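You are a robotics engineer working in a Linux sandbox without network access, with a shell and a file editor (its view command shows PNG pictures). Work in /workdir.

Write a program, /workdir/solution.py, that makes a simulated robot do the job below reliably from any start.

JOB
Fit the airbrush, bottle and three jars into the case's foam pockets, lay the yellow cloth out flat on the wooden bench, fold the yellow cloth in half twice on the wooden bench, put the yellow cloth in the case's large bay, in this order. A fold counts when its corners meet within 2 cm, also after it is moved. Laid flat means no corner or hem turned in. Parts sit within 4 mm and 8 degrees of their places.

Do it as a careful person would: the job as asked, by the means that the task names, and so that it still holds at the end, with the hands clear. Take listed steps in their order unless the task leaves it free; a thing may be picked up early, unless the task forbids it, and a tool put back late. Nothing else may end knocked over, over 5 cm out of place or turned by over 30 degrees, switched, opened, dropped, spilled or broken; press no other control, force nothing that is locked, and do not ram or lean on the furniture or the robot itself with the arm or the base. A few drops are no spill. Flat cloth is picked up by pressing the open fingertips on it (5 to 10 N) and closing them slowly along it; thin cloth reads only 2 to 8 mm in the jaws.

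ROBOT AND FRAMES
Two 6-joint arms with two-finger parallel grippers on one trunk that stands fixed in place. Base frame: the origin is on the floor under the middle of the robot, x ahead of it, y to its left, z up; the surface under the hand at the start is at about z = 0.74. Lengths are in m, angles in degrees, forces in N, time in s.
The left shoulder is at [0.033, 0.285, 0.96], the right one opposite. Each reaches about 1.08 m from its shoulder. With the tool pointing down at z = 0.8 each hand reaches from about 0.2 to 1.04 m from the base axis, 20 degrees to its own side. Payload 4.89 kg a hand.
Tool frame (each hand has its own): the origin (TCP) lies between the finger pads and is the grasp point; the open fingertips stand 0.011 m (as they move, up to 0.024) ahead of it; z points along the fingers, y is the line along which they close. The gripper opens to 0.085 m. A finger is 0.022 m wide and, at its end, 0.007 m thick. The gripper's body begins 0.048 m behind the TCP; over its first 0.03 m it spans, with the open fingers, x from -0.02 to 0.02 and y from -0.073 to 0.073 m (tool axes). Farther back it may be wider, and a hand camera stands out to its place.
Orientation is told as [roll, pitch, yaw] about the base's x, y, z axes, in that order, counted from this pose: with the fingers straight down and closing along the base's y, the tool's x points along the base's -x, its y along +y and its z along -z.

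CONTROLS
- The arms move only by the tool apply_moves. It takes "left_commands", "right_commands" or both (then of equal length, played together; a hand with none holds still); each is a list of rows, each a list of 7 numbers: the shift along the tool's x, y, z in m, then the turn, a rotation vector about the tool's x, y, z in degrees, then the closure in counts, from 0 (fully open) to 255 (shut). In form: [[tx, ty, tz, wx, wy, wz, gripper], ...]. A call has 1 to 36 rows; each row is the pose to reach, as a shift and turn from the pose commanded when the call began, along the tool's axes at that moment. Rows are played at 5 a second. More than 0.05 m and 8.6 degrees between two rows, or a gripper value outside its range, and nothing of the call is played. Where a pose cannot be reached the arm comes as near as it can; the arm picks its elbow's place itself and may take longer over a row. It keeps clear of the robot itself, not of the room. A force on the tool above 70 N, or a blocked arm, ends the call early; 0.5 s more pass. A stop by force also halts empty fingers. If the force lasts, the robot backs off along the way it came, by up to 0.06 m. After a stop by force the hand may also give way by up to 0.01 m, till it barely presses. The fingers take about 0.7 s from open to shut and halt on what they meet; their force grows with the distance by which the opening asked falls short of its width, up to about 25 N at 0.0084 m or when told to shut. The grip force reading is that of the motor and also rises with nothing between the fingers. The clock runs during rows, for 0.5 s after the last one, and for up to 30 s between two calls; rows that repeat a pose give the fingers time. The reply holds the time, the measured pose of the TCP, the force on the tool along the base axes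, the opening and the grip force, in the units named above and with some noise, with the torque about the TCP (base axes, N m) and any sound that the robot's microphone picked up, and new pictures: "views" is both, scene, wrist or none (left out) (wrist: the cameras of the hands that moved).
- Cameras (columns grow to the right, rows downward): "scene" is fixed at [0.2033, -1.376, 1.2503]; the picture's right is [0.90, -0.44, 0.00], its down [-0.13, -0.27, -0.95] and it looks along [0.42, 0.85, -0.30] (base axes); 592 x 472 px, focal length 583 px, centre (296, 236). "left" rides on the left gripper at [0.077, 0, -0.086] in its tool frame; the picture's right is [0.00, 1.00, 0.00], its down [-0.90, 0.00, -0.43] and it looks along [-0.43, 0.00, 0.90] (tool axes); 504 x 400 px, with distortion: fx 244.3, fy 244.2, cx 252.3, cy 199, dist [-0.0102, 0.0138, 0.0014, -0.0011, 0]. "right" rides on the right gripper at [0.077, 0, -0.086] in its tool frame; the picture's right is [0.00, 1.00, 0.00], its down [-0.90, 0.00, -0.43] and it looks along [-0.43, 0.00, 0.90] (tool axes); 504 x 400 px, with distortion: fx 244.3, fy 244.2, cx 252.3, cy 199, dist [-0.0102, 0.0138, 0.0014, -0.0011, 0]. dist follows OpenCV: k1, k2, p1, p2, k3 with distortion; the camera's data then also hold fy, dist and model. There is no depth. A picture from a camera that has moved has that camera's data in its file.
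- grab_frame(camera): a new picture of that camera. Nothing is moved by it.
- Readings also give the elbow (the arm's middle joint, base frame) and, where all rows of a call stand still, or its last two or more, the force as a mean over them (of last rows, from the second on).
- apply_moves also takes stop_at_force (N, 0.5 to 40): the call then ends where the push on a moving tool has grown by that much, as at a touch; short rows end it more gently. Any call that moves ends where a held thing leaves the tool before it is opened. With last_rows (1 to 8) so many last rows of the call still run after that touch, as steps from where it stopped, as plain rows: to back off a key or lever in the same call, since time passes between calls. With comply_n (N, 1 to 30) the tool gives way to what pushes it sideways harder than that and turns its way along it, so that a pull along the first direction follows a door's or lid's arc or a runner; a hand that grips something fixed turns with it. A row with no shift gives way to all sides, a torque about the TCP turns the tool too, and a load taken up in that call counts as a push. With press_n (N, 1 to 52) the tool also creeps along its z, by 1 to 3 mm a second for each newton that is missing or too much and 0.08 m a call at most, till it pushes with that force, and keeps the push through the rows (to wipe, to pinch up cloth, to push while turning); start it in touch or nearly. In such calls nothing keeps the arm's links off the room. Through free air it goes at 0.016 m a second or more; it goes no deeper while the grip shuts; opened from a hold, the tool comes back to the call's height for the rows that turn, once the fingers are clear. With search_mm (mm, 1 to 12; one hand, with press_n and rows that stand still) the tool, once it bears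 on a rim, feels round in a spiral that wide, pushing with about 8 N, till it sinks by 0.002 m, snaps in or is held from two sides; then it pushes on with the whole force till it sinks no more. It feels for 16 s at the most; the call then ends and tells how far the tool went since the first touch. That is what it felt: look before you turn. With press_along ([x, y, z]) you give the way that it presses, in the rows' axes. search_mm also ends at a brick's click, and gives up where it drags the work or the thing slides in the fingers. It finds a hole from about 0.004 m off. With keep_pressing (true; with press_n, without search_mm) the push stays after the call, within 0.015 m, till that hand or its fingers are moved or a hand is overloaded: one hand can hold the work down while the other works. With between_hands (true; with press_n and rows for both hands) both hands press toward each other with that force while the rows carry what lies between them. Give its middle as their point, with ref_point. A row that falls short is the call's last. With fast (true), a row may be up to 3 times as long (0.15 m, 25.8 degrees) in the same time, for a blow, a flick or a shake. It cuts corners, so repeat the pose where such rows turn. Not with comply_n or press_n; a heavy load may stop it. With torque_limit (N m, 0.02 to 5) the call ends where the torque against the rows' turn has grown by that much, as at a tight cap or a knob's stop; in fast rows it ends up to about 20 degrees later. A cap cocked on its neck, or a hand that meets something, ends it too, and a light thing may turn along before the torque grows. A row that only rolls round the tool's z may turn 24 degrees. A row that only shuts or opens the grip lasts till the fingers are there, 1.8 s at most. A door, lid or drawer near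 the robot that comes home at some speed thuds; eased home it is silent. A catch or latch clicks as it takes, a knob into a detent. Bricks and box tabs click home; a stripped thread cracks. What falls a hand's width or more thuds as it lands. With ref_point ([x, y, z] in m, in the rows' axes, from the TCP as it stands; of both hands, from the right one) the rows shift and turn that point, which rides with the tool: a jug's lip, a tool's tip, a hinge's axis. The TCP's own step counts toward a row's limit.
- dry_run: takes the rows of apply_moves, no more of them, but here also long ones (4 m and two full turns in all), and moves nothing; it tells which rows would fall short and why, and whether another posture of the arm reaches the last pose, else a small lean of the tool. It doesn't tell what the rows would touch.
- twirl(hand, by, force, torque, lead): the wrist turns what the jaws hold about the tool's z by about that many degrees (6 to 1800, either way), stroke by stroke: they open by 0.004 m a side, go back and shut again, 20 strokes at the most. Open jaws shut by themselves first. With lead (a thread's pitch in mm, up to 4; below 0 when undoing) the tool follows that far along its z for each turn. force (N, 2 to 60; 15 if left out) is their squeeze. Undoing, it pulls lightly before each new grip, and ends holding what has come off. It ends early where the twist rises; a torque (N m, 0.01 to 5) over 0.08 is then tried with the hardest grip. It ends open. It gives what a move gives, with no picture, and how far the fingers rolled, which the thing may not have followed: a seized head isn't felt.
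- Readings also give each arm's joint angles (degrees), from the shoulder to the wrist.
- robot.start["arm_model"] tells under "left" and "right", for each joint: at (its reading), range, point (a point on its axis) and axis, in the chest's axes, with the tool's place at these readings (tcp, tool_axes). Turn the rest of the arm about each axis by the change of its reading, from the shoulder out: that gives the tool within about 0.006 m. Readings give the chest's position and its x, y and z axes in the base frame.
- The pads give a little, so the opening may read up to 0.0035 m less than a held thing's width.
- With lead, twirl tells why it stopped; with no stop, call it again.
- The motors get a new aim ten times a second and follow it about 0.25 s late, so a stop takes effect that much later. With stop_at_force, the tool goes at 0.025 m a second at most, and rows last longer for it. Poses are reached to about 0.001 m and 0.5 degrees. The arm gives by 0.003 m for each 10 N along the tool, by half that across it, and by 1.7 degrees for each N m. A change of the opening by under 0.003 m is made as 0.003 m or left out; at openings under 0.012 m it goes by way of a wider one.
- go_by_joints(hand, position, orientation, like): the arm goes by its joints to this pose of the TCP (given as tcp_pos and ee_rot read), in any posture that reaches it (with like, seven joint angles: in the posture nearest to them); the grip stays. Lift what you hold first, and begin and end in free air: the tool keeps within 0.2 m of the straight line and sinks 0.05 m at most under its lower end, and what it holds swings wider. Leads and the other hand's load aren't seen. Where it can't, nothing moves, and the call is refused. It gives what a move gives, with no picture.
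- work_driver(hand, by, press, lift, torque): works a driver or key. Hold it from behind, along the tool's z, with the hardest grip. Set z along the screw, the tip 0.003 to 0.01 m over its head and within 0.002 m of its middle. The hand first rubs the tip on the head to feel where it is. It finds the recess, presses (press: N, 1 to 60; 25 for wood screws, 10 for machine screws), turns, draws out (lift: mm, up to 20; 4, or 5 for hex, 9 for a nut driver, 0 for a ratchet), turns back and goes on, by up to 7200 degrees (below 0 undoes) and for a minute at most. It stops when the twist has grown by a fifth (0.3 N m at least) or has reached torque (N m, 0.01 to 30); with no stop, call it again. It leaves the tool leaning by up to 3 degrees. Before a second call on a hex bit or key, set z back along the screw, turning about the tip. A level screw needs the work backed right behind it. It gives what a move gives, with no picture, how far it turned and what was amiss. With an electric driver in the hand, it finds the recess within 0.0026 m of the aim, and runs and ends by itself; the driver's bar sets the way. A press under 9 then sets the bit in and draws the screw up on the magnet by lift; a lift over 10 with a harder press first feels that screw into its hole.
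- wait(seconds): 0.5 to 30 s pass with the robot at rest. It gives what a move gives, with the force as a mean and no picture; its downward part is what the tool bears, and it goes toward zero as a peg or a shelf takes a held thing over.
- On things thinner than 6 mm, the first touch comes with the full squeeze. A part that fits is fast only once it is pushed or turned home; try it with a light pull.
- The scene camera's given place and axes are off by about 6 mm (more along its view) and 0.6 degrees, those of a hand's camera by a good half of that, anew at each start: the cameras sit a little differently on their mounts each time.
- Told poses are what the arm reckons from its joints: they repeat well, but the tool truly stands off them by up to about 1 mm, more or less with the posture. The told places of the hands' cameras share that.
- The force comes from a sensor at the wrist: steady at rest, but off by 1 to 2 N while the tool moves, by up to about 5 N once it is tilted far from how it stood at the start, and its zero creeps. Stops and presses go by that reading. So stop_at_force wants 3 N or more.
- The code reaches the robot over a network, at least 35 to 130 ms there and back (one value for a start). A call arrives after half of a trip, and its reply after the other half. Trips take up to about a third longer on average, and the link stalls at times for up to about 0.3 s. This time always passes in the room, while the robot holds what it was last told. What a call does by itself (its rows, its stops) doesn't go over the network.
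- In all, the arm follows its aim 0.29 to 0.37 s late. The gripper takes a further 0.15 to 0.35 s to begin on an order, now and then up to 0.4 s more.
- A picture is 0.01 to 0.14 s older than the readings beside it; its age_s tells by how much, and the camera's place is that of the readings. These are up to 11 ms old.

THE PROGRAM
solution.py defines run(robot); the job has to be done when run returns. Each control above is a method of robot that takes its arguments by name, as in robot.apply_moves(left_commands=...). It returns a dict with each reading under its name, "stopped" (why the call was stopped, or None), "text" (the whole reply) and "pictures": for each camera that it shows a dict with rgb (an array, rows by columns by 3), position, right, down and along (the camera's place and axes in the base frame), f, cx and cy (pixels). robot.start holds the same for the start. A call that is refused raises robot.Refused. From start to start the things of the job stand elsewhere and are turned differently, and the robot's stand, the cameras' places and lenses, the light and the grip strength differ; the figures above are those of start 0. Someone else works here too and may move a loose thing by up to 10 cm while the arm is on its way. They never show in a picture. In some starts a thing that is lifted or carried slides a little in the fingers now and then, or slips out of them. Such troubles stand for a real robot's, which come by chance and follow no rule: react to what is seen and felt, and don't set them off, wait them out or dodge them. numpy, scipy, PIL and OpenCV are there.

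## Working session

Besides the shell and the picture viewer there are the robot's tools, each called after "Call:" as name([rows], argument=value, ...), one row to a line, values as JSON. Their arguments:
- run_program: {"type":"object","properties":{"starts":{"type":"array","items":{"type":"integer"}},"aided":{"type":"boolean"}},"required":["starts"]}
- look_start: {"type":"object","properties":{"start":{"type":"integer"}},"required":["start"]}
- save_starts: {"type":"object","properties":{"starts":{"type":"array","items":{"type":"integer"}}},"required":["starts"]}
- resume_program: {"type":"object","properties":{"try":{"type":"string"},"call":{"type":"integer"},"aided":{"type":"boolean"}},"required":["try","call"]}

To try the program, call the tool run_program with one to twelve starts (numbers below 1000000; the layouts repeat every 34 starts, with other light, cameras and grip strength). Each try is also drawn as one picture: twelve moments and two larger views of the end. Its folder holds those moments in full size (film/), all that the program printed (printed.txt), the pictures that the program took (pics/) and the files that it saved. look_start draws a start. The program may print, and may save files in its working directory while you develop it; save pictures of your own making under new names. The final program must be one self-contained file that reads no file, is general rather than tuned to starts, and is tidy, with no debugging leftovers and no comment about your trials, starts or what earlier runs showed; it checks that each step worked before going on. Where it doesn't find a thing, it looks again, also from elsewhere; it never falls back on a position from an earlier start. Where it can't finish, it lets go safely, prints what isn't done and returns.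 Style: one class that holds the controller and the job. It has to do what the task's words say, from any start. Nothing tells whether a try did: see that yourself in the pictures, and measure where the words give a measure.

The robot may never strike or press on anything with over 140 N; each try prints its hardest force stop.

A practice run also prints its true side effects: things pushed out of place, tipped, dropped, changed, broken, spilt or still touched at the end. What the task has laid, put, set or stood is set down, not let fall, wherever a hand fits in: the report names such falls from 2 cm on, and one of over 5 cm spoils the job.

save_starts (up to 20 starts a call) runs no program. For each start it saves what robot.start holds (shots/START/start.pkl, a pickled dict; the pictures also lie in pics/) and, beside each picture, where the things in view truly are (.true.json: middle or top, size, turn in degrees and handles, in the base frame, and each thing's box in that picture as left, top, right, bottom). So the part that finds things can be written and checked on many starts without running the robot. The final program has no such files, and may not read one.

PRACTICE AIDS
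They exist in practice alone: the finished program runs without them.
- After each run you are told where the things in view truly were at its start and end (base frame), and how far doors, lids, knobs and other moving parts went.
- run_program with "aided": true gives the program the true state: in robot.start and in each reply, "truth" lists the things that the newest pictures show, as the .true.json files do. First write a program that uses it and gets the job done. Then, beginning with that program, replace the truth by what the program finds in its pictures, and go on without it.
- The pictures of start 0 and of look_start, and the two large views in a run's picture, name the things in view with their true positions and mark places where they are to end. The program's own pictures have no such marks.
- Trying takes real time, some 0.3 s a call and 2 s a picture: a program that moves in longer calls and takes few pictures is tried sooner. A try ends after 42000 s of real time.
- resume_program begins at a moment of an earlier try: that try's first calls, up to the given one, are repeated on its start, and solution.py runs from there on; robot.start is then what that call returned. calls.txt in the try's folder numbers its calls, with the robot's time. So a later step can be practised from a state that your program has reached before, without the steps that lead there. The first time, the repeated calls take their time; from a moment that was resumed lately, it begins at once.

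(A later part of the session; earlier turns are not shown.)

```bash
cd /workdir && cat src/00_head.py src/05_camera.py src/06_colour.py src/07_edges.py
```

```text
"""Packs an airbrush kit into its case, then spreads, folds and stows the yellow cloth."""
import itertools
from types import SimpleNamespace as Record

import cv2
import numpy as np
from scipy import ndimage, optimize
from scipy.spatial.transform import Rotation

HANDS = ("left", "right")
OTHER = {"left": "right", "right": "left"}
UP = np.array([0.0, 0.0, 1.0])
TOOL_DOWN = np.diag([-1.0, 1.0, -1.0])
FULL_OPENING = 0.0853
CAMERA_PLACE = np.array([0.077, 0.0, -0.086])
HAND_BALLS = np.array([[0.08, 0, -0.095, 0.032], [0.05, 0, -0.125, 0.03], [0, 0.045, -0.06, 0.028],
                       [0, -0.045, -0.06, 0.028], [0, 0.035, -0.01, 0.022], [0, -0.035, -0.01, 0.022],
                       [0, 0, 0.005, 0.02]])
FINGER_REACH = 0.0238
CLEAR_HEIGHT = 0.15
# Straight pieces of the open gripper's outline as its own camera sees it: one half, tool axes, mm.
GRIPPER_EDGES = np.array([[9.1, -43.1, 9.0, 9.2, -47.8, 9.1], [-10.9, -42.4, -25.7, -10.9, -42.5, 8.4],
                          [-9.1, -42.9, 11.0, 5.4, -42.8, 11.0], [-11.0, -45.4, -27.0, -11.0, -42.3, -27.0],
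                          [17.2, -21.7, -58.7, 17.1, -29.1, -50.1], [11.0, -7.2, -49.7, 10.9, -13.6, -49.6],
                          [10.9, -0.6, -51.6, 10.6, -6.0, -50.0], [7.7, -55.1, -9.7, 7.7, -55.1, -24.6],
                          [8.4, -58.4, -32.6, 7.9, -65.3, -34.6]]).reshape(-1, 2, 3) / 1000

BENCH_SIZE = (0.79, 1.19)
BOARD_SIZE = (0.2, 0.24, 0.008)
MAP_STEP = 0.004
SURVEY_STOPS, SURVEY_HEIGHT = [(0.4, 0.36, -0.16), (0.56, 0.3, -0.24), (0.72, 0.36, -0.16)], 0.33

# The case in its own axes: the origin under its middle, the large bay toward +y.
CASE_SIZE = (0.2386, 0.3426, 0.0315)
BAY_MIDDLE, BAY_SIZE = np.array([0.0, 0.066, 0.004]), (0.232, 0.204)
FOAM_TOP, POCKET_FLOOR = 0.0245, 0.0135
ROUND_POCKETS = [(0.0838, -0.0677, 0.0199), (0.0239, -0.0657, 0.0164), (-0.0319, -0.0657, 0.0164), (-0.0877, -0.0657, 0.0164)]
AIRBRUSH_POCKET = np.array([
    (-81.7, -138), (-81.7, -121.2), (-52.7, -121.2), (-52.7, -95.8), (-33.1, -95.8), (-33.1, -121.2), (-18.6, -121.2),
    (-18.6, -111.4), (-7, -111.4), (-7, -121.2), (3.1, -121.2), (3.1, -103.7), (30.8, -103.7), (30.8, -121.2),
    (71.8, -121.2), (71.8, -138), (30.8, -138), (30.8, -155.5), (3.1, -155.5), (3.1, -138), (-3, -138), (-3, -163.5),
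    (-22.9, -163.5), (-22.9, -138)]) / 1000

PACK_STEPS = 22

CLOTH_SIDE = 0.33
HANG_HEIGHT = 0.52
HOLDS_CLOTH = 0.0007


class Trouble(Exception):
    """A step that can't be done."""


def unit(v):
    v = np.asarray(v, float)
    return v / max(np.linalg.norm(v), 1e-12)


def norm(v):
    return float(np.linalg.norm(v))


def wrap(degrees):
    return (degrees + 180.0) % 360.0 - 180.0


def turn(axis, degrees):
    return Rotation.from_rotvec(unit(axis) * degrees, degrees=True).as_matrix()


def tool(roll=0.0, pitch=0.0, yaw=0.0):
    """Tool axes (as columns) for an orientation as the robot tells it."""
    return Rotation.from_euler("xyz", [roll, pitch, yaw], degrees=True).as_matrix() @ TOOL_DOWN


def heading(v):
    return float(np.degrees(np.arctan2(v[1], v[0])))


def toward(degrees):
    return np.array([np.cos(np.radians(degrees)), np.sin(np.radians(degrees)), 0.0])


def at_height(p, z):
    return np.array([p[0], p[1], z], float)


def finger_reach(opening):
    """How far the fingertips stand ahead of the TCP."""
    return float(np.interp(opening, [0, 0.02, 0.04, 0.055, 0.07, FULL_OPENING], [FINGER_REACH, 0.0237, 0.0225, 0.0202, 0.0165, 0.011]))


def angle_about(axis, a, b):
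    """Angle from a to b round the axis."""
    a, b = a - axis * (a @ axis), b - axis * (b @ axis)
    return float(np.degrees(np.arctan2(axis @ np.cross(a, b), a @ b)))


def gap_between(balls, others):
    return float(np.min(np.linalg.norm(balls[:, None, :3] - others[None, :, :3], axis=2) - balls[:, 3:] - others[:, 3]))


def box_at(middle, yaw, size, top, rounding=0.0):
    return Record(middle=at_height(middle, 0), yaw=yaw, half=np.array(size[:2]) / 2 - rounding, top=top, rounding=rounding)


def outside(box, points):
    """Level distance of points from an upright box, below zero inside it."""
    local = np.abs((np.asarray(points)[..., :2] - box.middle[:2]) @ turn(UP, box.yaw)[:2, :2]) - box.half
    return np.linalg.norm(np.maximum(local, 0), axis=-1) + np.minimum(local.max(axis=-1), 0) - box.rounding


def placed(frame, pose):
    """A pose that is given in a frame's axes, in the axes that the frame is given in."""
    return frame[0] + frame[1] @ pose[0], frame[1] @ pose[1]


def relative(frame, pose):
    return frame[1].T @ (pose[0] - frame[0]), frame[1].T @ pose[1]


def backed(pose, distance):
    """A tool pose, drawn back along the fingers."""
    return pose[0] - distance * pose[1][:, 2], pose[1]


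def lifted(pose, height):
    return pose[0] + height * UP, pose[1]


def degrees_between(a, b):
    return float(np.degrees(np.arccos(np.clip(unit(a) @ unit(b), -1, 1))))


def project(view, points):
    """Pixels of points given in the base frame."""
    q = (np.asarray(points, float) - view.origin) @ view.axes
    depth = np.maximum(q[..., 2], 1e-3)
    x, y = np.clip(q[..., 0] / depth, -3, 3), np.clip(q[..., 1] / depth, -3, 3)
    k1, k2, p1, p2, k3 = view.dist
    r2 = x * x + y * y
    gain = 1 + r2 * (k1 + r2 * (k2 + r2 * k3))
    return np.stack([view.fx * (x * gain + 2 * p1 * x * y + p2 * (r2 + 2 * x * x)) + view.cx,
                     view.fy * (y * gain + p1 * (r2 + 2 * y * y) + 2 * p2 * x * y) + view.cy], axis=-1)


def rays(view, pixels):
    """Unit directions, in the base frame, that pixels look along."""
    pixels = np.asarray(pixels, float)
    matrix = np.array([[view.fx, 0, view.cx], [0, view.fy, view.cy], [0, 0, 1]])
    flat = cv2.undistortPoints(pixels.reshape(-1, 1, 2), matrix, view.dist).reshape(-1, 2)
    d = np.c_[flat, np.ones(len(flat))] @ view.axes.T
    return (d / np.linalg.norm(d, axis=1, keepdims=True)).reshape(pixels.shape[:-1] + (3,))


def on_plane(view, pixels, z):
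    d = rays(view, pixels)
    return view.origin + d * ((z - view.origin[2]) / np.minimum(d[..., 2:], -1e-3))


def meet(origins, directions):
    """The point nearest to several rays, and its mean distance from them."""
    across = [np.eye(3) - np.outer(d, d) for d in directions]
    point = np.linalg.lstsq(np.vstack(across), np.concatenate([a @ o for a, o in zip(across, origins)]), rcond=None)[0]
    return point, float(np.mean([norm(a @ (point - o)) for a, o in zip(across, origins)]))


def as_view(picture):
    axes = np.column_stack([picture["right"], picture["down"], picture["along"]])
    return Record(rgb=np.ascontiguousarray(picture["rgb"]), origin=np.array(picture["position"], float),
                  axes=Rotation.from_matrix(axes).as_matrix(), fx=picture["f"], fy=picture.get("fy", picture["f"]),
                  cx=picture["cx"], cy=picture["cy"], dist=np.array(picture.get("dist", np.zeros(5)), float))


def add_colours(view, wood=None):
    """Gives a view its brightness and its red and blue tints, all counted from those of the wood."""
    soft = cv2.GaussianBlur(view.rgb.astype(np.float32), (0, 0), 0.8) + 2
    light = soft[..., 1]
    red, blue = np.log(soft[..., 0] / light), np.log(soft[..., 2] / light)
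    if wood is None:
        woody = (light > 60) & (blue < -0.17) & (blue > -0.6) & (red > 0.02) & (red < 0.32)
        wood = [float(np.median(c[woody])) for c in (red, blue, light)] if woody.sum() > 5000 else (0.15, -0.32, 120.0)
    view.red, view.blue = red - wood[0], blue - wood[1]
    woody = tinted(view, "wood") > 0.7
    view.wood = (wood[0], wood[1], float(np.median(light[woody])) if woody.sum() > 5000 else wood[2])
    view.light, view.seen = light / view.wood[2], np.ones(light.shape, bool)
    return view


def tinted(view, name):
    """How well each pixel has a tint, from 0 to 1."""
    red, blue, red_spread, blue_spread = {
        "wood": (0, 0, 0.08, 0.15), "grey": (-0.14, 0.27, 0.12, 0.17), "blue": (-0.7, 0.73, 0.38, 0.32),
        "red": (1.3, 0.05, 0.75, 0.4), "orange": (0.48, -0.5, 0.27, 0.42), "case": (-0.3, 0.47, 0.16, 0.16),
        "teal": (-0.62, 0.3, 0.33, 0.15)}[name]
    return np.exp(-(((view.red - red) / red_spread) ** 2 + ((view.blue - blue) / blue_spread) ** 2) ** 2)


def hide(view, bodies):
    """Marks what convex bodies, each given by its corners, cover in a view."""
    cover = np.zeros(view.seen.shape, np.uint8)
    for corners in bodies:
        if np.min((corners - view.origin) @ view.axes[:, 2]) > 0.01:
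            cv2.fillConvexPoly(cover, cv2.convexHull(np.clip(project(view, corners), -3000, 3000).astype(np.int32)), 1)
    view.seen &= cover == 0


def gripper_bodies(opening):
    """The gripper as convex bodies in tool axes, a little larger than it is."""
    half, ahead = max(opening, 0) / 2, finger_reach(opening)
    block = lambda x, ys, zs: np.array(list(itertools.product((-x, x), ys, zs)))
    pad = block(0.0125, (half - 0.0015, half + 0.0145), (ahead - 0.04, ahead + 0.0015))
    link = np.vstack([block(0.021, (half + 0.002, half + 0.034), (ahead - 0.05, ahead - 0.042)), block(0.021, (0.004, 0.05), (-0.068,))])
    palm = np.vstack([block(0.013, (-0.016, 0.016), (-0.048,)), block(0.03, (-0.03, 0.03), (-0.066,))])
    return [palm] + [body * [1, side, 1] for body in (pad, link) for side in (1, -1)]


def finger_points(opening):
    """Points spread over the fingers and their links, in tool axes."""
    sections = [(0, 0.011, 0.007), (0.012, 0.011, 0.009), (0.025, 0.011, 0.013), (0.036, 0.011, 0.016), (0.046, 0.019, 0.03), (0.06, 0.019, 0.033)]
    return np.array([(x, side * (opening / 2 + y), finger_reach(opening) - back) for back, wide, thick in sections
                     for x in (-wide, 0, wide) for y in (0, thick / 2, thick) for side in (1, -1)])


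def disc(radius):
    return cv2.getStructuringElement(cv2.MORPH_ELLIPSE, (2 * radius + 1, 2 * radius + 1))


def opened(mask, radius):
    return cv2.morphologyEx(mask.astype(np.uint8), cv2.MORPH_OPEN, disc(radius)) > 0


def closed(mask, radius):
    return cv2.morphologyEx(mask.astype(np.uint8), cv2.MORPH_CLOSE, disc(radius)) > 0


def grown(mask, radius):
    return cv2.dilate(mask.astype(np.uint8), disc(radius)) > 0


def patches(mask, least):
    """The mask's connected patches of at least so many pixels, the largest first."""
    count, labels, stats, _ = cv2.connectedComponentsWithStats(mask.astype(np.uint8))
    order = sorted(range(1, count), key=lambda k: -stats[k, cv2.CC_STAT_AREA])
    return [labels == k for k in order if stats[k, cv2.CC_STAT_AREA] >= least]


def sample(image, pixels, outside=0.0):
    """The image's values at pixel positions of any shape."""
    pixels = np.asarray(pixels)
    return ndimage.map_coordinates(np.asarray(image, np.float32), [pixels[..., 1], pixels[..., 0]], order=1, cval=outside)


def yellow(view):
    """Mask of the yellow cloth."""
    hue = (view.red > -0.2) & (view.red < 0.1 - 0.2 * view.blue) & (view.red < 0.26)
    sure = opened(hue & (view.blue < -0.45) & (view.light > 0.25), 2)
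    likely = opened(hue & (view.blue < -0.24) & (view.light > 0.06), 1)
    mask = np.zeros_like(likely)
    for patch in patches(likely, 40):
        if (patch & sure).sum() > 0.1 * patch.sum():
            mask |= patch
    return ndimage.binary_fill_holes(closed(mask, 3))


def along_lines(lines, step):
    """Points spread along straight lines, with the lines' directions there."""
    points, ways = [], []
    for a, b in np.asarray(lines, float):
        count = max(int(norm(b - a) / step), 1)
        points.append(a + (b - a) * (np.arange(count)[:, None] + 0.5) / count)
        ways.append(np.tile(unit(b - a), (count, 1)))
    return np.vstack(points), np.vstack(ways)


def edge_normals(view, points, ways):
    """Pixels of points on edges, and the directions square to the edges, to the right of their ways in the picture."""
    pixels = project(view, points)
    run = project(view, points + 1e-4 * ways) - pixels
    return pixels, run[:, ::-1] * [-1, 1] / np.maximum(np.linalg.norm(run, axis=1, keepdims=True), 1e-9)


def edges_near(image, pixels, normals, reach, signed=True):
    """Where, within reach along each normal, the image rises most steeply, and how steeply."""
    steps = np.arange(-reach - 1.5, reach + 1.6, 0.5)
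    profile = sample(image, pixels[:, None] + steps[:, None] * normals[:, None], np.nan)
    rise = profile[:, 4:] - profile[:, :-4]
    rise = np.where(np.isnan(rise).any(axis=1, keepdims=True), 0, rise if signed else np.abs(rise))
    rows, k = np.arange(len(rise)), 1 + np.argmax(rise[:, 1:-1] * (1 - 0.3 * (steps[3:-3] / reach) ** 2), axis=1)
    before, peak, after = rise[rows, k - 1], rise[rows, k], rise[rows, k + 1]
    offset = steps[k + 2] + 0.25 * np.clip((after - before) / np.maximum(2 * peak - before - after, 1e-6), -1, 1)
    return pixels + offset[:, None] * normals, peak * ((peak >= before) & (peak >= after))


def fit_edges(model, guess, spread, reaches, faint, signed=True):
    """Fits a model to edges in pictures, starting from a guess that is good to about the spread.

    For given numbers, the model gives one (view, image, points, ways) for each picture. The result holds the numbers
    and, for each point, whether an edge was found right there."""
    guess, spread = np.asarray(guess, float), np.asarray(spread, float)
    shift = np.zeros(len(guess))
    pixels = lambda x: np.vstack([project(view, points) for view, _, points, _ in model(guess + x * spread)])
    for reach in reaches:
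        found = []
        for view, image, points, ways in model(guess + shift * spread):
            here, normals = edge_normals(view, points, ways)
            found.append((normals, *edges_near(image, here, normals, reach, signed)))
        normals, targets, strength = (np.concatenate(column) for column in zip(*found))
        here = pixels(shift)
        slopes = np.column_stack([((pixels(shift + 0.01 * e) - here) * normals).sum(axis=1) / 0.01 for e in np.eye(len(guess))])
        wanted, step = ((targets - here) * normals).sum(axis=1), np.zeros(len(guess))
        for scale in np.geomspace(reach, 0.4, 6):
            weight = np.clip(strength / faint - 1, 0, 1) / (1 + ((wanted - slopes @ step) / scale) ** 2) ** 2
            step = np.linalg.solve(slopes.T @ (slopes * weight[:, None]) + np.eye(len(guess)), slopes.T @ (weight * wanted) - shift)
        shift = shift + step
    misfit = wanted - slopes @ step
    return Record(numbers=guess + shift * spread, hits=(strength > faint) & (np.abs(misfit) < 0.8), misfit=misfit)


def remounted(view, error):
    """The view, with its camera shifted and turned by an error in its own axes."""
    return Record(**{**vars(view), "origin": view.origin + view.axes @ error[:3],
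                     "axes": view.axes @ Rotation.from_rotvec(error[3:]).as_matrix()})


def mount_error(views):
    """How far a hand's camera sits off its told place, from views (in tool axes) of the open gripper."""
    points, ways = along_lines(GRIPPER_EDGES, 0.002)
    points, ways = np.vstack([points, points * [1, -1, 1]]), np.vstack([ways, ways * [-1, 1, -1]])
    greys = [cv2.GaussianBlur(view.rgb[..., 1].astype(np.float32), (0, 0), 0.6) for view in views]
    blurred = np.mean([np.log(cv2.GaussianBlur(grey, (0, 0), 1.5) + 10) for grey in greys], axis=0)
    shifts = np.mgrid[-0.01:0.0101:0.001, -0.01:0.0101:0.001, -0.018:0.0181:0.0015].reshape(3, -1).T
    pixels = project(views[0], points - (shifts @ views[0].axes.T)[:, None])
    across = 2.5 * edge_normals(views[0], points, ways)[1]
    rise = sample(blurred, pixels + across, np.nan) - sample(blurred, pixels - across, np.nan)
    best = shifts[np.nan_to_num(np.clip(rise, -0.2, 0.6)).sum(axis=1).argmax()]
    fit = fit_edges(lambda error: [(remounted(view, error), grey, points, ways) for view, grey in zip(views, greys)],
                    [*best, 0, 0, 0], [0.003, 0.003, 0.005, 0.001, 0.001, 0.001], (5, 3, 2, 2), faint=8)
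    return fit.numbers, fit.hits.mean()


def in_tool_axes(view, pose):
    origin, axes = relative(pose, (view.origin, view.axes))
    return Record(**{**vars(view), "origin": origin, "axes": axes})
```

```bash
cd /workdir && cat src/08_things.py src/09_parts.py
```

```text
def from_above(views, mark, z, grid):
    """The mean, over the views, of what mark gives for each pixel, on a level grid; NaN where none of them sees it."""
    points = grid + z * UP
    total, weights = 0.0, 0.0
    for view in views:
        pixels, line = project(view, points), points - view.origin
        weight = (sample(view.seen, pixels) > 0.99) * (line @ view.axes[:, 2] > 0.02) * (line[..., 2] ** 2 / (line ** 2).sum(axis=-1)) ** 3
        total, weights = total + weight * sample(mark(view), pixels), weights + weight
    return np.where(weights > 0.01, total / np.maximum(weights, 1e-6), np.nan)


def best_match(maps, stencils, yaws, grid):
    """Where and how turned stencils, functions of level points, fit maps on a grid best; also the fit, up to 1."""
    offsets = np.stack(np.mgrid[-60:61, -60:61], axis=-1) * MAP_STEP
    best = (-np.inf,)
    for yaw in yaws:
        kernels = [stencil(*(offsets @ turn(UP, yaw)[:2, :2]).T).T.astype(np.float32) for stencil in stencils]
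        score = sum(cv2.filter2D(np.nan_to_num(m).astype(np.float32), -1, k, borderType=cv2.BORDER_CONSTANT) for m, k in zip(maps, kernels))
        fit = score.max() / sum(np.maximum(k, 0).sum() for k in kernels)
        if fit > best[0]:
            best = (fit, grid[np.unravel_index(score.argmax(), score.shape)], yaw)
    return best


def within(x, y, size, margin=0.0):
    return (np.abs(x) < size[0] / 2 + margin) & (np.abs(y) < size[1] / 2 + margin)


def framed(size):
    """A stencil that is 1 on a rectangle and -1 on a frame round it."""
    return lambda x, y: 2.0 * within(x, y, size) - within(x, y, size, 0.02)


def find_bench(views, top):
    grid = np.stack(np.mgrid[0:1.5:MAP_STEP, -0.9:1.0:MAP_STEP, 0:1], axis=-1)[:, :, 0]
    wood = np.nan_to_num(from_above(views, lambda view: tinted(view, "wood") - 0.3, top, grid))
    score = cv2.blur(wood, tuple(int(side / MAP_STEP) for side in BENCH_SIZE[::-1]), borderType=cv2.BORDER_CONSTANT)
    middle, half = grid[np.unravel_index(score.argmax(), score.shape)], np.array(BENCH_SIZE) / 2
    bench = Record(near=middle[0] - half[0], far=middle[0] + half[0], right=middle[1] - half[1], left=middle[1] + half[1])
    bench.grid = np.stack(np.mgrid[bench.near:bench.far:MAP_STEP, bench.right:bench.left:MAP_STEP, 0:1], axis=-1)[:, :, 0]
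    return bench


def find_board(views, top, grid):
    grey = from_above(views, lambda view: tinted(view, "grey") * (view.light > 0.42) - 0.5 * tinted(view, "wood"), top + 0.008, grid)
    fit, middle, yaw = best_match([grey], [framed(BOARD_SIZE)], range(0, 180, 3), grid)
    return box_at(middle, yaw, BOARD_SIZE, top + BOARD_SIZE[2]) if fit > 0.35 else None


def find_heap(views, mark, top, height, grid):
    """A box round the largest patch of one colour."""
    found = patches(closed(np.nan_to_num(from_above(views, mark, top + 0.02, grid)) > 0.4, 2), 150)
    if not found:
        return None
    middle, size, yaw = cv2.minAreaRect((1000 * grid[found[0]][:, :2]).astype(np.float32))
    return box_at(np.array(middle) / 1000, yaw, np.array(size) / 1000, top + height, 0.0004 * min(size))


def spot_case(views, top, grid):
    """The case's place and turn to a centimetre and a few degrees, or None."""
    dull = lambda view: np.maximum(tinted(view, "case"), tinted(view, "grey")) * (view.light < 0.68)
    maps = [from_above(views, lambda view: np.maximum(dull(view), tinted(view, "orange")) - 0.5 * tinted(view, "wood"), top + 0.024, grid),
            from_above(views, lambda view: tinted(view, "case") - tinted(view, "grey") - tinted(view, "orange"), top + 0.02, grid)]
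    halves = lambda x, y: 0.5 * within(x, y, CASE_SIZE) * np.sign(y - BAY_MIDDLE[1] + BAY_SIZE[1] / 2)
    fit, middle, yaw = best_match(maps, [framed(CASE_SIZE), halves], range(0, 360, 4), grid)
    return np.array([middle[0], middle[1], yaw]) if fit > 0.3 else None


def case_boxes(frame):
    """The case's floor, foam and walls."""
    wide, long, high = CASE_SIZE
    split = BAY_MIDDLE[1] - BAY_SIZE[1] / 2
    pieces = [(0, 0, wide, long, BAY_MIDDLE[2]), (0, (split - long / 2) / 2, wide, split + long / 2, FOAM_TOP)]
    pieces += [(0, y, wide, 0.004, high) for y in (0.002 - long / 2, split - 0.002, long / 2 - 0.002)]
    pieces += [(x, 0, 0.004, long, high) for x in (0.002 - wide / 2, wide / 2 - 0.002)]
    p, R = frame
    return [box_at(p + R @ [x, y, 0], heading(R[:, 0]), size, p[2] + top) for x, y, *size, top in pieces]


def case_outline(eye):
    """The edges, seen from the eye, where the case meets the bench and the foam meets the pockets' floors."""
    corners = np.array([(-1, -1), (1, -1), (1, 1), (-1, 1)]) * CASE_SIZE[:2] / 2
    circles = [[(x, y) + radius * toward(-a)[:2] / 0.994 for a in range(0, 360, 15)] for x, y, radius in ROUND_POCKETS]
    points, ways = [], []
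    for loop, step, low, high in [(corners, 0.008, 0, CASE_SIZE[2])] + [(p, 0.004, POCKET_FLOOR, FOAM_TOP) for p in circles + [AIRBRUSH_POCKET]]:
        loop = np.c_[loop, np.zeros(len(loop))]
        p, w = along_lines(np.stack([loop, np.roll(loop, -1, axis=0)], axis=1), step)
        p[:, 2] = np.where(((eye - p) * np.cross(w, UP)).sum(axis=1) > 0, low, high)
        points.append(p)
        ways.append(w)
    return np.vstack(points), np.vstack(ways)


def fit_case(views, top, guess, reaches):
    """The case's place and turn, to under a millimetre, and the share of its edges in view that were found."""
    frame = lambda x: (np.array([x[0], x[1], top]), turn(UP, x[2]))
    p, R = frame(guess)
    outlines = [case_outline(R.T @ (view.origin - p)) for view in views]
    images = [np.where(view.seen, cv2.GaussianBlur(view.rgb[..., 0] - view.rgb[..., 2].astype(np.float32), (0, 0), 0.6), np.nan) for view in views]

    def model(x):
        p, R = frame(x)
        return [(view, image, p + points @ R.T, ways @ R.T) for view, image, (points, ways) in zip(views, images, outlines)]

    fit = fit_edges(model, guess, [0.01, 0.01, 4], reaches, faint=4)
    in_view = sum((sample(view.seen, project(view, points)) > 0.99).sum() for view, _, points, _ in model(fit.numbers))
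    return fit.numbers, fit.hits.sum() / (in_view + 20)


def solid(origin, axis, *profile):
    """A body of revolution; each row of the profile gives a height and a radius, in mm, and the colour from there on."""
    axis = np.array(axis, float)
    first = unit(np.cross(axis, [0.3, 0.5, 0.8]))
    return Record(origin=np.array(origin) / 1000, axes=np.column_stack([first, np.cross(axis, first), axis]),
                  profile=np.array([row[:2] for row in profile]) / 1000, colours=[row[2] for row in profile])


JAR = Record(name="jar", mark="dark", mark_at=np.array([0, 0, 0.042]), mark_size=0.024, radius=0.016, length=0.046,
             grip_at=np.array([0, 0, 0.02]), hang=0.048, solids=[
    solid((0, 0, 0), UP, (0, 0, "white"), (0, 13.5, "white"), (3, 16, "white"), (33, 16, "white"), (36, 15.3, "dark"),
          (45.2, 15.3, "dark"), (46, 14.5, "dark"), (46, 0, None))])
BOTTLE = Record(name="bottle", mark="blue", mark_at=np.array([0, 0, 0.078]), mark_size=0.02, radius=0.0195, length=0.084,
                grip_at=np.array([0, 0, 0.036]), hang=0.062, solids=[
    solid((0, 0, 0), UP, (0, 0, "white"), (0, 16.5, "white"), (3, 19.5, "label"), (55, 19.5, "white"), (68.5, 11, "blue"),
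          (83.2, 11, "blue"), (84, 10.2, "blue"), (84, 0, None))])
AIRBRUSH = Record(name="airbrush", mark="red", mark_at=np.array([0.042, 0, 0]), mark_size=0.03, radius=0.007, length=0.15,
                  grip_at=np.array([0.022, 0, 0]), hang=0.032, solids=[
    solid((0, 0, 0), (1, 0, 0), (-75, 0, "chrome"), (-75, 2, "chrome"), (-52, 6.2, "chrome"), (14.5, 6.2, "red"), (35, 5.9, "red"),
          (57, 4.6, "red"), (74, 2.6, "red"), (75, 0, None)),
    solid((-37.3, 0, 0), (0, 1, 0), (6, 3.3, "chrome"), (21, 7.2, "chrome"), (33, 7.2, "chrome"), (33, 0, None)),
    solid((-7.3, 0, 0), (0, -1, 0), (6, 4.8, "chrome"), (16, 4.8, "chrome"), (16, 7, "chrome"), (25.5, 7, "chrome"),
          (25.5, 3.7, "chrome"), (32, 3.7, "chrome"), (32, 0, None))])
PLACES = [(AIRBRUSH, np.array([-0.005, -0.1296, POCKET_FLOOR + AIRBRUSH.radius]))] + [
    (JAR if k else BOTTLE, np.array([x, y, POCKET_FLOOR])) for k, (x, y, _) in enumerate(ROUND_POCKETS)]
RING = np.array([toward(a) for a in range(0, 360, 15)])


def part_outline(kind, eye):
    """The edges of a part that are seen from the eye, by colour: points, and ways that have the colour on their right."""
    found = []
    for body in kind.solids:
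        e = body.axes.T @ (eye - body.origin)
        (h, r), runs = body.profile.T, np.diff(body.profile, axis=0)
        bands = runs / np.linalg.norm(runs, axis=1, keepdims=True)
        faces = bands[:, :1] * (RING @ e - r[:-1, None]) - bands[:, 1:] * (e[2] - h[:-1, None]) > 0
        edges = []
        for k, (up, out) in enumerate(bands):
            for end, other, sign in ((k, k - 1, 1), (k + 1, k + 1, -1)):
                if 0 <= other < len(bands):
                    border = body.colours[other] != body.colours[k] and "label" not in (body.colours[other], body.colours[k])
                    ring = RING[faces[k] & (~faces[other] | border)][::1 if r[end] > 0.01 else 2]
                    edges.append((k, r[end] * ring + h[end] * UP, ring[:, [1, 0, 2]] * [-1, 1, 0], sign * (out * ring + up * UP)))
            cosine = (up * r[k] + out * (e[2] - h[k])) / max(up * norm(e[:2]), 1e-9)
            count = int(runs[k, 0] / 0.003)
            if count and abs(cosine) < 1:
                t = (np.arange(count)[:, None] + 0.5) / count
                for side in (1, -1):
                    ray = toward(heading(e) + side * np.degrees(np.arccos(cosine)))
                    edges.append((k, (r[k] + t * runs[k, 1]) * ray + (h[k] + t * runs[k, 0]) * UP,
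                                  np.tile(out * ray + up * UP, (count, 1)), np.tile(out * UP - up * ray, (count, 1))))
        points, ways, inward = (np.vstack([edge[n] for edge in edges]) for n in (1, 2, 3))
        ways *= np.sign((np.cross(points - e, ways) * inward).sum(axis=1, keepdims=True))
        found.append((body.origin + points @ body.axes.T, ways @ body.axes.T,
                      np.concatenate([np.full(len(edge[1]), body.colours[edge[0]], "U6") for edge in edges])))
    points, ways, colours = (np.concatenate(column) for column in zip(*found))
    sight = points[:, None] + np.arange(0.004, 0.08, 0.004)[:, None] * unit(eye - points.mean(axis=0))
    clear = np.ones(len(points), bool)
    for body in kind.solids:
        x, y, z = ((sight - body.origin) @ body.axes).T
        clear &= ~(np.hypot(x, y) < np.interp(z, *body.profile.T, left=0, right=0) - 0.0015).any(axis=0)
    return {colour: (points[clear & (colours == colour)], ways[clear & (colours == colour)]) for colour in np.unique(colours[clear])}


def add_marks(view):
    """Gives a view, for each of the parts' colours, an image that is high on it, and one that tells where it may be."""
    if not hasattr(view, "marks"):
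        red, green, blue = (cv2.GaussianBlur(view.rgb.astype(np.float32), (0, 0), 0.6) / view.wood[2]).transpose(2, 0, 1)
        grey = tinted(view, "grey") ** 0.3
        pale = 0.7 * green + 1.3 * (view.blue - view.red)
        marks = {"dark": (-1.5 * green, grey * (view.light < 0.7)), "white": (blue, grey * (view.light > 0.45)),
                 "chrome": (pale, grey), "label": (pale, (view.blue - view.red > 0.15) * 1.0),
                 "blue": (1.3 * (blue - red), tinted(view, "blue") ** 0.3), "red": (1.5 * (red - green), tinted(view, "red") ** 0.3),
                 "faint": (np.nan, grey)}
        view.marks = {name: (np.where(view.seen, level, np.nan), likely) for name, (level, likely) in marks.items()}
    return view


def pick(image, pixels):
    """The image's values at the nearest pixels; NaN outside it."""
    column, row = np.moveaxis(np.rint(pixels).astype(int), -1, 0)
    inside = (row >= 0) & (row < image.shape[0]) & (column >= 0) & (column < image.shape[1])
    return np.where(inside, image[row * inside, column * inside], np.nan)


def part_scores(kind, views, places, R):
    """How well the views show a part, turned as given, at each of several places; 1 at best."""
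    sums, counts = {}, {}
    for view in views:
        middle = places.mean(axis=0)
        wide = max(1.5, 0.002 * view.fx / norm(view.origin - middle))
        for colour, (points, ways) in part_outline(kind, R.T @ (view.origin - middle)).items():
            level, likely = view.marks[colour]
            across = wide * edge_normals(view, middle + points @ R.T, ways @ R.T)[1]
            pixels = project(view, places[:, None] + points @ R.T)
            step = pick(level, pixels + across) - pick(level, pixels - across)
            good = np.clip((np.abs(step) if colour == "chrome" else step) / 0.2, -0.5, 1) * pick(likely, pixels + across)
            sums[colour] = sums.get(colour, 0) + np.nansum(good, axis=1)
            counts[colour] = counts.get(colour, 0) + np.isfinite(good).sum(axis=1)
    whole = sum(sums.values()) / (sum(counts.values()) + 6)
    return np.minimum(whole, (sums.get(kind.mark, 0) / (counts.get(kind.mark, 0) + 3) + whole) / 2)


def mark_spots(kind, view, top):
    """Pixels at which a view shows a patch like the part's lid, cap or handle, the most telling first."""
    if kind is JAR:
        image = tinted(view, "grey") ** 0.5 * np.clip((0.62 - view.light) / 0.25, 0, 1)
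    else:
        image = tinted(view, kind.mark)
    size = 0.3 * kind.mark_size * view.fx / (view.origin[2] - top)
    image = (image * view.seen).astype(np.float32)
    blobs = cv2.GaussianBlur(image, (0, 0), 0.7 * size) - cv2.GaussianBlur(image, (0, 0), 2.2 * size)
    peaks = np.argwhere((blobs > 0.08) & (blobs == ndimage.maximum_filter(blobs, int(4 * size) | 1)))
    return peaks[np.argsort(-blobs[tuple(peaks.T)])][:, ::-1].astype(float)


def resting_turns(kind):
    """The ways in which a part may rest, each with the height of its origin over what it rests on."""
    if kind is AIRBRUSH:
        return [(turn(UP, yaw) @ turn([1, 0, 0], roll), kind.radius) for yaw in range(0, 360, 6) for roll in (0, 180)]
    lying = [(turn(UP, yaw) @ turn([0, 1, 0], 90), kind.radius) for yaw in range(0, 360, 10)]
    return lying + [(np.eye(3), 0.0)]


def refine_part(kind, views, p, R, spread=(0.004, 0.004, 0.004, 2.0)):
    """Fits a part's pose to the edges in the views."""
    centre = kind.mark_at / 2
    for reaches in ((4, 2), (2, 2)):
        outlines = [(view, part_outline(kind, R.T @ (view.origin - p))) for view in views]
        middle, axes = p + R @ centre, R

        def pose(x):
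            turned = Rotation.from_rotvec(x[3:], degrees=True).as_matrix() @ axes
            return middle + x[:3] - turned @ centre, turned

        def model(x):
            q, S = pose(x)
            return [(view, view.marks[colour][0], q + points @ S.T, ways @ S.T)
                    for view, outline in outlines for colour, (points, ways) in outline.items()]

        p, R = pose(fit_edges(model, np.zeros(6), [*spread, spread[3], 6.0], reaches, faint=0.05).numbers)
    return Record(kind=kind, p=p, R=R, score=float(part_scores(kind, views, p[None], R)[0]))


def sunk(kind):
    """A jar or the bottle, as far as it stands out of its pocket and from the dark foam."""
    body, depth = kind.solids[0], FOAM_TOP - POCKET_FLOOR
    colours = ["faint" if colour == "dark" else colour for colour in body.colours[2:3] + body.colours[2:]]
    body = Record(**{**vars(body), "profile": np.vstack([(depth, 0), (depth, kind.radius), body.profile[3:]]), "colours": colours})
    return Record(**{**vars(kind), "solids": [body], "mark": "white"})


def middle_of(part):
    return part.p + part.R[:, 2] * (0 if part.kind is AIRBRUSH else part.kind.length / 2)


def lying(part):
    return part.kind is not AIRBRUSH and part.R[2, 2] < 0.7


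def part_box(part):
    kind, middle = part.kind, middle_of(part)
    if kind is AIRBRUSH:
        return box_at(middle, heading(part.R[:, 0]), (kind.length, 0.066), middle[2] + kind.radius, 0.02)
    if lying(part):
        return box_at(middle, heading(part.R[:, 2]), (kind.length, 2 * kind.radius), middle[2] + kind.radius, 0.005)
    return box_at(middle, 0, (2 * kind.radius,) * 2, middle[2] + kind.length / 2, kind.radius)


def part_bodies(part):
    """A part as convex bodies, a little larger than it is."""
    return [part.p + (body.origin + np.vstack([(r + 0.002) * RING + h * UP for h, r in body.profile]) @ body.axes.T) @ part.R.T
            for body in part.kind.solids]


def find_parts(kind, views, top, wanted):
    """All parts of a kind that the views show at places that are wanted, the surest first."""
    views = [add_marks(view) for view in views]
    around = np.stack(np.mgrid[-3:4, -3:4, 0:1], axis=-1).reshape(-1, 3) * (0.003 if kind is AIRBRUSH else 0.002)
    parts = []
    for view in views:
        spots = [px for px in mark_spots(kind, view, top) if wanted(on_plane(view, px, top + 0.03))][:8]
        for pixel in spots:
            if any(norm(project(view, part.p + part.R @ kind.mark_at) - pixel) < 6 and part.score > 0.6 for part in parts):
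                continue
            guesses = []
            for R, height in resting_turns(kind):
                mark = on_plane(view, pixel, top + 0.004 + height + (R @ kind.mark_at)[2])
                scores = part_scores(kind, [view], mark - R @ kind.mark_at + around, R)
                guesses.append((scores.max(), mark + around[scores.argmax()], R))
            best = None
            for _, mark, R in sorted(guesses, key=lambda guess: -guess[0])[:3] + guesses[-1:]:
                line = (view.origin - mark) / (view.origin[2] - mark[2])
                places = (mark - R @ kind.mark_at + np.arange(-0.004, 0.046, 0.003)[:, None, None] * line + around[::2] / 2).reshape(-1, 3)
                scores = part_scores(kind, views, places, R) - 0.5 * (places[:, 2] - places[:, 2].min())
                if best is None or scores.max() > best[0]:
                    best = (scores.max(), places[scores.argmax()], R)
            if best[0] > 0.25:
                parts.append(refine_part(kind, views, *best[1:]))
    return distinct(parts)


def distinct(parts):
    """The parts that are sure enough and not in the place of a surer one, the surest first."""
    kept = []
    for part in sorted(parts, key=lambda part: -part.score):
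        if part.score > 0.35 and all(outside(part_box(other), middle_of(part)) > 0.008 for other in kept):
            kept.append(part)
    return kept
```

```bash
cd /workdir && cat src/10_class.py src/20_arm.py src/30_motion.py src/40_look.py
```

```text
class Job:
    """The robot's controller and the job that it does."""

    def __init__(self, robot):
        self.robot = robot
        self.reading = dict(robot.start)
        self.closure = {hand: 0 for hand in HANDS}
        self.mount = {camera: np.zeros(6) for camera in HANDS + ("scene",)}
        self.wood = {}
        self.top = 0.74
        self.bench = Record(near=-9.0, far=9.0, right=-9.0, left=9.0)
        self.boxes = {}
        self.heap = None
        self.case = None
        self.parts = []
        self.packed = set()
        self.arms = {}
        for hand in HANDS:
            self.measure_arm(hand)

    # ------------------------------------------------------------------ arm geometry

    def measure_arm(self, hand):
        model = self.robot.start["arm_model"][hand]
        chest = np.array(self.robot.start["chest position"])
        real = [0, 1, 3, 4, 5, 6]
        point = np.array(model["point"])[real] + chest
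        axis = np.array(model["axis"])[real]
        tcp, axes = np.array(model["tcp"]) + chest, np.array(model["tool_axes"]).T
        across = unit(axis[1] * [1, 1, 0])
        ahead = np.cross(across, UP)
        in_plane = lambda v: np.hypot(v @ ahead, v[2])
        arm = Record(base=point[0], side=float((point[4] - point[0]) @ across),
                     upper=in_plane(point[2] - point[1]), fore=in_plane(point[3] - point[2]),
                     wrist=abs((point[5] - point[4]) @ axis[4]), hand=float((tcp - point[4]) @ axes[:, 2]),
                     limits=np.array(model["range"])[real], zero=np.zeros(6),
                     sign=np.sign([axis[0][2], 1, 1, axis[3] @ across, axis[4] @ ahead, axis[5] @ axes[:, 2]]))
        self.arms[hand] = arm
        arm.zero = np.array(model["at"])[real] - self.posture(hand, tcp, axes, wrapped=False).joints

    def posture(self, hand, p, R, wrapped=True):
        """Elbow-up joint angles and link ends for a tool pose; None where it is out of reach."""
        arm = self.arms[hand]
        z = R[:, 2]
        centre = p - arm.hand * z
        span = norm((centre - arm.base)[:2])
        if span < abs(arm.side) + 0.08:
            return None
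        swing = heading(centre - arm.base) - np.degrees(np.arcsin(arm.side / span))
        ahead, across = toward(swing), toward(swing + 90)
        link = unit(np.cross(z, across))
        wrist = centre - arm.wrist * link - arm.side * across
        out, rise = (wrist - arm.base) @ ahead, wrist[2] - arm.base[2]
        cos_bend = (out ** 2 + rise ** 2 - arm.upper ** 2 - arm.fore ** 2) / (2 * arm.upper * arm.fore)
        if abs(cos_bend) > 1:
            return None
        bend = np.arccos(cos_bend)
        lift = np.arctan2(rise, out) + np.arctan2(arm.fore * np.sin(bend), arm.upper + arm.fore * cos_bend)
        elbow = arm.base + arm.upper * (np.cos(lift) * ahead + np.sin(lift) * UP)
        dip = angle_about(across, ahead, link) + np.degrees(lift - bend)
        joints = arm.zero + arm.sign * [swing, -np.degrees(lift), np.degrees(bend), dip,
                                        angle_about(link, np.cross(across, link), z),
                                        angle_about(z, link, -R[:, 0])]
        if wrapped:
            middle = arm.limits.mean(axis=1)
            joints = middle + wrap(joints - middle)
        return Record(joints=joints, elbow=elbow, wrist=wrist, knuckle=centre - arm.wrist * link, centre=centre,
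                      across=across, link=link)

    def outline(self, hand, p, R, margin=4.0):
        """The arm at a pose as balls (x, y, z, radius), from the shoulder out; None where the pose is awkward."""
        arm, q = self.arms[hand], self.posture(hand, p, R)
        if q is None or np.any(q.joints < arm.limits[:, 0] + margin) or np.any(q.joints > arm.limits[:, 1] - margin):
            return None
        if q.joints[2] < 2 + 3 * margin or abs(q.joints[4] - 90) > 72:
            return None
        side, z = arm.side * q.across, R[:, 2]
        links = [(arm.base + side, q.elbow + side, 0.06, 5), (q.elbow, q.wrist, 0.055, 7),
                 (q.wrist, q.knuckle, 0.05, 3), (q.knuckle - 0.015 * q.link, q.centre, 0.048, 3),
                 (q.centre - 0.015 * z, p - 0.09 * z, 0.047, 5)]
        balls = [np.c_[np.linspace(a, b, count), np.full(count, radius)] for a, b, radius, count in links]
        return np.vstack(balls + [np.c_[p + HAND_BALLS[:, :3] @ R.T, HAND_BALLS[:, 3]]])

    def room(self, hand, p, R, margin=4.0):
        """Clearance of the arm from the bench, what stands on it, the walls and the robot; -1 if out of reach."""
        balls = self.outline(hand, p, R, margin)
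        if balls is None:
            return -1.0
        x, y, z, radius = balls[8:-3].T
        gaps = [z - self.top, np.maximum(x - 0.15, z - 0.9), self.bench.left - y, self.bench.far - x]
        gaps += [np.hypot(np.maximum(outside(box, balls[8:-3]), 0), np.maximum(z - box.top, 0)) for box in self.boxes.values()]
        upper_arm, wrist = balls[:4], balls[15:]
        return float(min(np.min(np.array(gaps) - radius), gap_between(upper_arm, wrist)))

    def apart(self, poses):
        """Clearance between the two arms; a hand that isn't named stays where it is."""
        balls = [self.outline(hand, *poses.get(hand, self.pose(hand)), margin=-2.0) for hand in HANDS]
        return -1.0 if balls[0] is None or balls[1] is None else gap_between(*balls)

    def leeway(self, rows):
        """The least clearance of any kind along planned rows; -1 where a wrist would have to unwind."""
        total = len(next(iter(rows.values())))
        least, rolls = 1.0, None
        for k in sorted({*range(0, total, 1 + total // 12), total - 1}):
            poses = {hand: rows[hand][k] for hand in rows}
            least = min(least, self.apart(poses), *(self.room(hand, *poses[hand], margin=2.0) for hand in poses))
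            if least <= -1:
                break
            before, rolls = rolls, np.array([self.posture(hand, *poses[hand]).joints[5] for hand in poses])
            if before is not None and np.abs(rolls - before).max() > 180:
                return -1.0
        return least

    # ------------------------------------------------------------------ motion

    def pose(self, hand):
        return np.array(self.reading[hand + "_tcp_pos"], float), tool(*self.reading[hand + "_ee_rot"])

    def opening(self, hand):
        return float(self.reading[hand + "_gripper_width"])

    def force(self, hand):
        return np.array(self.reading[hand + "_ft_force"], float)

    def between(self, hand, start, end):
        """The straight way from one pose to another, rolling the wrist the way that its range allows."""
        (p0, R0), (p1, R1) = start, end
        local = R0.T @ R1
        axis = np.cross(UP, local[:, 2])
        swing = unit(axis) * np.degrees(np.arctan2(norm(axis), local[2, 2]))
        twist = heading((Rotation.from_rotvec(-swing, degrees=True).as_matrix() @ local)[:, 0])
        place = lambda t, roll: (p0 + t * (p1 - p0),
                                 R0 @ Rotation.from_rotvec(t * swing, degrees=True).as_matrix() @ turn(UP, t * roll))
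        postures = [self.posture(hand, *place(t, twist)) for t in np.linspace(0, 1, 9)]
        rolls = np.array([q.joints[5] for q in postures if q is not None])
        if len(rolls) > 1:
            extra = (rolls[-1] - rolls[0]) - wrap(np.diff(rolls)).sum()
            twist += 360.0 * round(extra / 360.0) * self.arms[hand].sign[5]
        return (lambda t: place(t, twist)), norm(p1 - p0), norm(swing), abs(twist)

    def plan(self, targets, speed, turn_speed=38.0):
        """Poses, row by row, that take the hands through their waypoints together, easing in and out."""
        legs = {}
        for hand, points in targets.items():
            points = [self.pose(hand)] + list(points)
            legs[hand] = [self.between(hand, a, b) for a, b in zip(points, points[1:])]
        count = max(len(leg) for leg in legs.values())
        lasts = [max(max(leg[k][1] / speed, np.hypot(leg[k][2], leg[k][3]) / turn_speed, 1e-4)
                     for leg in legs.values() if k < len(leg)) for k in range(count)]
        ends = np.concatenate([[0], np.cumsum(lasts)])
        steps = int(np.ceil(ends[-1] * 5))
        pace = np.array([0.5] + [1.0] * (steps - 1) + [0.5, 0.15]) if steps > 1 else np.array([0.8, 0.2])
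        rows = {hand: [] for hand in targets}
        for moment in np.cumsum(pace) / pace.sum() * ends[-1]:
            k = int(min(np.searchsorted(ends, moment, side="right") - 1, count - 1))
            for hand, leg in legs.items():
                rows[hand].append(leg[k][0](min((moment - ends[k]) / lasts[k], 1.0)) if k < len(leg) else leg[-1][0](1.0))
        return rows

    def play(self, poses, closures=None, **options):
        """Plays rows of absolute poses; True where all of them were played."""
        total = len(next(iter(poses.values())))
        calls = int(np.ceil(total / 36))
        origin = {hand: self.pose(hand) for hand in poses}
        for chunk in np.array_split(np.arange(total), calls):
            commands = {}
            for hand, rows in poses.items():
                p0, R0 = origin[hand]
                grips = (closures or {}).get(hand) or [self.closure[hand]] * total
                commands[hand + "_commands"] = [
                    [*map(float, R0.T @ (rows[k][0] - p0)),
                     *map(float, Rotation.from_matrix(R0.T @ rows[k][1]).as_rotvec(degrees=True)), int(grips[k])]
                    for k in chunk]
                origin[hand] = rows[chunk[-1]]
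                self.closure[hand] = int(grips[chunk[-1]])
            reply = self.robot.apply_moves(**commands, **options)
            self.reading.update(reply)
            if reply["stopped"] or "out of reach" in reply["text"]:
                return False
        return True

    def move(self, targets, speed=0.22, opening=None, turn_speed=38.0, **options):
        """Takes each hand in targets through its list of poses; the jaws go to the opening on the way."""
        if opening is not None:
            for hand in targets:
                self.closure[hand] = self.counts(opening)
        return self.play(self.plan(targets, speed, turn_speed), **options)

    def hurry(self, targets, **options):
        """A brisk move, for empty hands in free air."""
        return self.move(targets, speed=0.38, turn_speed=70.0, fast=True, **options)

    def travel(self, goals, brisk=False, **options):
        """Takes the hands to their goals by the first of a few ways that keeps clear of everything."""
        raised = lambda pose, z: (at_height(pose[0], max(pose[0][2], self.top + z)), pose[1])
        ways = [[{hand: [goal] for hand, goal in goals.items()}]]
        for z in (0.18, 0.3):
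            ways.append([{hand: [raised(self.pose(hand), z), raised(goal, z), goal] for hand, goal in goals.items()}])
        ways.append([{hand: [raised(self.pose(hand), 0.18), self.park(hand), raised(goal, 0.18), goal]
                      for hand, goal in goals.items()}])
        best = None
        for way in ways:
            least = self.leeway(self.plan(way[0], 0.22))
            if best is None or least > best[0] + 0.003:
                best = (least, way[0])
            if least > 0.012:
                break
        return self.hurry(best[1], **options) if brisk else self.move(best[1], **options)

    def park(self, hand):
        x, y, yaw = {"left": (0.42, 0.42, -45), "right": (0.4, -0.56, 20)}[hand]
        return np.array([x, y, self.top + 0.28]), tool(yaw=yaw)

    def come(self, hand, pose, opening):
        """Brings an empty hand to a pose from above, with the other one parked."""
        self.rise([hand])
        self.closure[hand] = self.counts(opening)
        over = at_height(pose[0], max(pose[0][2], self.top + CLEAR_HEIGHT)), pose[1]
        self.travel({hand: over, OTHER[hand]: self.park(OTHER[hand])}, brisk=True)
        return over[0][2] < pose[0][2] + 0.001 or self.move({hand: [pose]}, speed=0.08)

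    def rise(self, hands):
        """Takes hands straight up, till they are clear of all that is on the bench."""
        low = [hand for hand in hands if self.pose(hand)[0][2] < self.top + CLEAR_HEIGHT - 0.005]
        if low:
            self.move({hand: [(at_height(self.pose(hand)[0], self.top + CLEAR_HEIGHT), self.pose(hand)[1])] for hand in low}, speed=0.15)

    def go(self, hand, p=None, R=None, **options):
        here, axes = self.pose(hand)
        return self.move({hand: [(here if p is None else np.asarray(p, float), axes if R is None else R)]}, **options)

    def shift(self, hands, by, **options):
        return self.move({hand: [(self.pose(hand)[0] + by, self.pose(hand)[1])] for hand in hands}, **options)

    @staticmethod
    def counts(opening):
        return int(round(np.clip(255 * (1 - opening / FULL_OPENING), 0, 255)))

    def jaws(self, hands, opening, rows=1, **options):
        """Takes the jaws to an opening, over so many rows."""
        closures = {hand: [round(c) for c in np.linspace(self.closure[hand], self.counts(opening), rows + 1)[1:]]
                    for hand in hands}
        return self.play({hand: [self.pose(hand)] * rows for hand in hands}, closures, **options)

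    def rest(self, seconds=0.5):
        self.reading.update(self.robot.wait(seconds=seconds))

    # ------------------------------------------------------------------ looking

    def look(self, camera):
        """A new view, with the camera's place corrected and the robot marked as hiding what is behind it."""
        self.rest()
        view = remounted(as_view(self.robot.grab_frame(camera=camera)["pictures"][camera]), self.mount[camera])
        add_colours(view, self.wood.get(camera))
        round_one = np.vstack([RING[::3], 0.7 * (RING[::3] + UP), 0.7 * (RING[::3] - UP), UP, -UP])
        for hand in HANDS:
            p, R = self.pose(hand)
            hide(view, [p + body @ R.T for body in gripper_bodies(self.opening(hand))])
            balls = self.outline(hand, p, R, margin=-2.0)
            if hand != camera and balls is not None:
                hide(view, [ball[:3] + 1.15 * ball[3] * round_one for ball in balls[:-3]])
        return view

    def sweep(self, stops, height):
        """Views from both hands' cameras; each stop gives how far ahead they stand and how far to the side each does."""
        self.rise(HANDS)
        views = []
        for x, *sides in stops:
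            self.travel({hand: (np.array([x, min(y, self.bench.left - 0.16), self.top + height]), tool()) for hand, y in zip(HANDS, sides)},
                        brisk=True, opening=FULL_OPENING)
            views += [self.look(hand) for hand in HANDS]
        return views

    def calibrate(self):
        """Finds how the hands' cameras sit on their mounts, and how they show the wood."""
        told = [in_tool_axes(as_view(self.robot.start["pictures"][hand]), self.pose(hand)) for hand in HANDS]
        views = self.sweep(SURVEY_STOPS[:0:-1], SURVEY_HEIGHT)
        for k, hand in enumerate(HANDS):
            self.mount[hand] = mount_error([told[k]] + [Record(**{**vars(told[k]), "rgb": view.rgb}) for view in views[k::2]])[0]
            self.wood[hand] = np.mean([view.wood for view in views[k::2]], axis=0)

    def survey(self):
        """Maps the bench and the larger things on it; gives the views."""
        views = self.sweep(SURVEY_STOPS, SURVEY_HEIGHT)
        self.bench = find_bench(views, self.top)
        grid = self.bench.grid
        wood = np.nan_to_num(from_above(views, lambda view: tinted(view, "wood"), self.top, grid)) > 0.55
        self.bench.bare = MAP_STEP * ndimage.distance_transform_edt(np.pad(closed(wood, 1), 1))[1:-1, 1:-1]
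        self.heap = find_heap(views, yellow, self.top, 0.075, grid)
        found = {"board": find_board(views, self.top, grid),
                 "shirt": find_heap(views, lambda view: tinted(view, "teal"), self.top, 0.07, grid)}
        self.boxes.update({name: box for name, box in found.items() if box})
        guess = spot_case(views, self.top, grid)
        if guess is not None:
            self.note_case(views, guess, (6, 4, 2, 2))
        return views

    def note_case(self, views, guess, reaches):
        """Measures the case's place, given a guess; False where the views don't show it there."""
        (x, y, yaw), share = fit_case(views, self.top, guess, reaches)
        if share > 0.3:
            self.case = np.array([x, y, self.top]), turn(UP, yaw)
            self.boxes["case"] = box_at((x, y), yaw, CASE_SIZE, self.top + CASE_SIZE[2])
        return share > 0.3

    def check_case(self, views, covering=()):
        """Measures the case anew in close views, leaving out what parts cover."""
        views = [Record(**{**vars(view), "seen": view.seen.copy()}) for view in views]
        for view in views:
            hide(view, [body for part in [*covering, *self.packed_parts()] for body in part_bodies(part)])
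        return self.note_case(views, [*self.case[0][:2], heading(self.case[1][:, 0])], (12, 6, 3, 2))

    def over(self, point, height):
        """The hand that looks at a point best, and two poses for it: the camera over the point, and aslant of it."""
        best = None
        for lean, hand, yaw in itertools.product((0, 14, 26), HANDS, range(-180, 180, 30)):
            frame = at_height(point, self.top), turn(np.cross(UP, [0.3, 0, 0] - at_height(point, 0)), lean)
            poses = [placed(frame, ((height - self.top + 0.001 * lean) * UP + ahead * toward(yaw), tool(yaw=yaw))) for ahead in (0.06, -0.04)]
            gap = min(min(self.room(hand, *pose), self.apart({hand: pose, OTHER[hand]: self.park(OTHER[hand])})) for pose in poses)
            merit = (min(gap, 0.015) - 3e-4 * lean - 0.004 * norm(point - self.arms[hand].base)
                     - 1e-5 * degrees_between(poses[0][1][:, 0], self.pose(hand)[1][:, 0]))
            if best is None or merit > best[0]:
                best = (merit, gap, hand, poses)
        if best[1] < 0:
            raise Trouble("a place is out of the cameras' reach")
        return best[2:]

    def close_up(self, point, height):
        hand, poses = self.over(point, height)
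        self.come(hand, poses[0], FULL_OPENING)
        views = [self.look(hand)]
        self.move({hand: poses[1:]}, speed=0.12)
        return views + [self.look(hand)]
```

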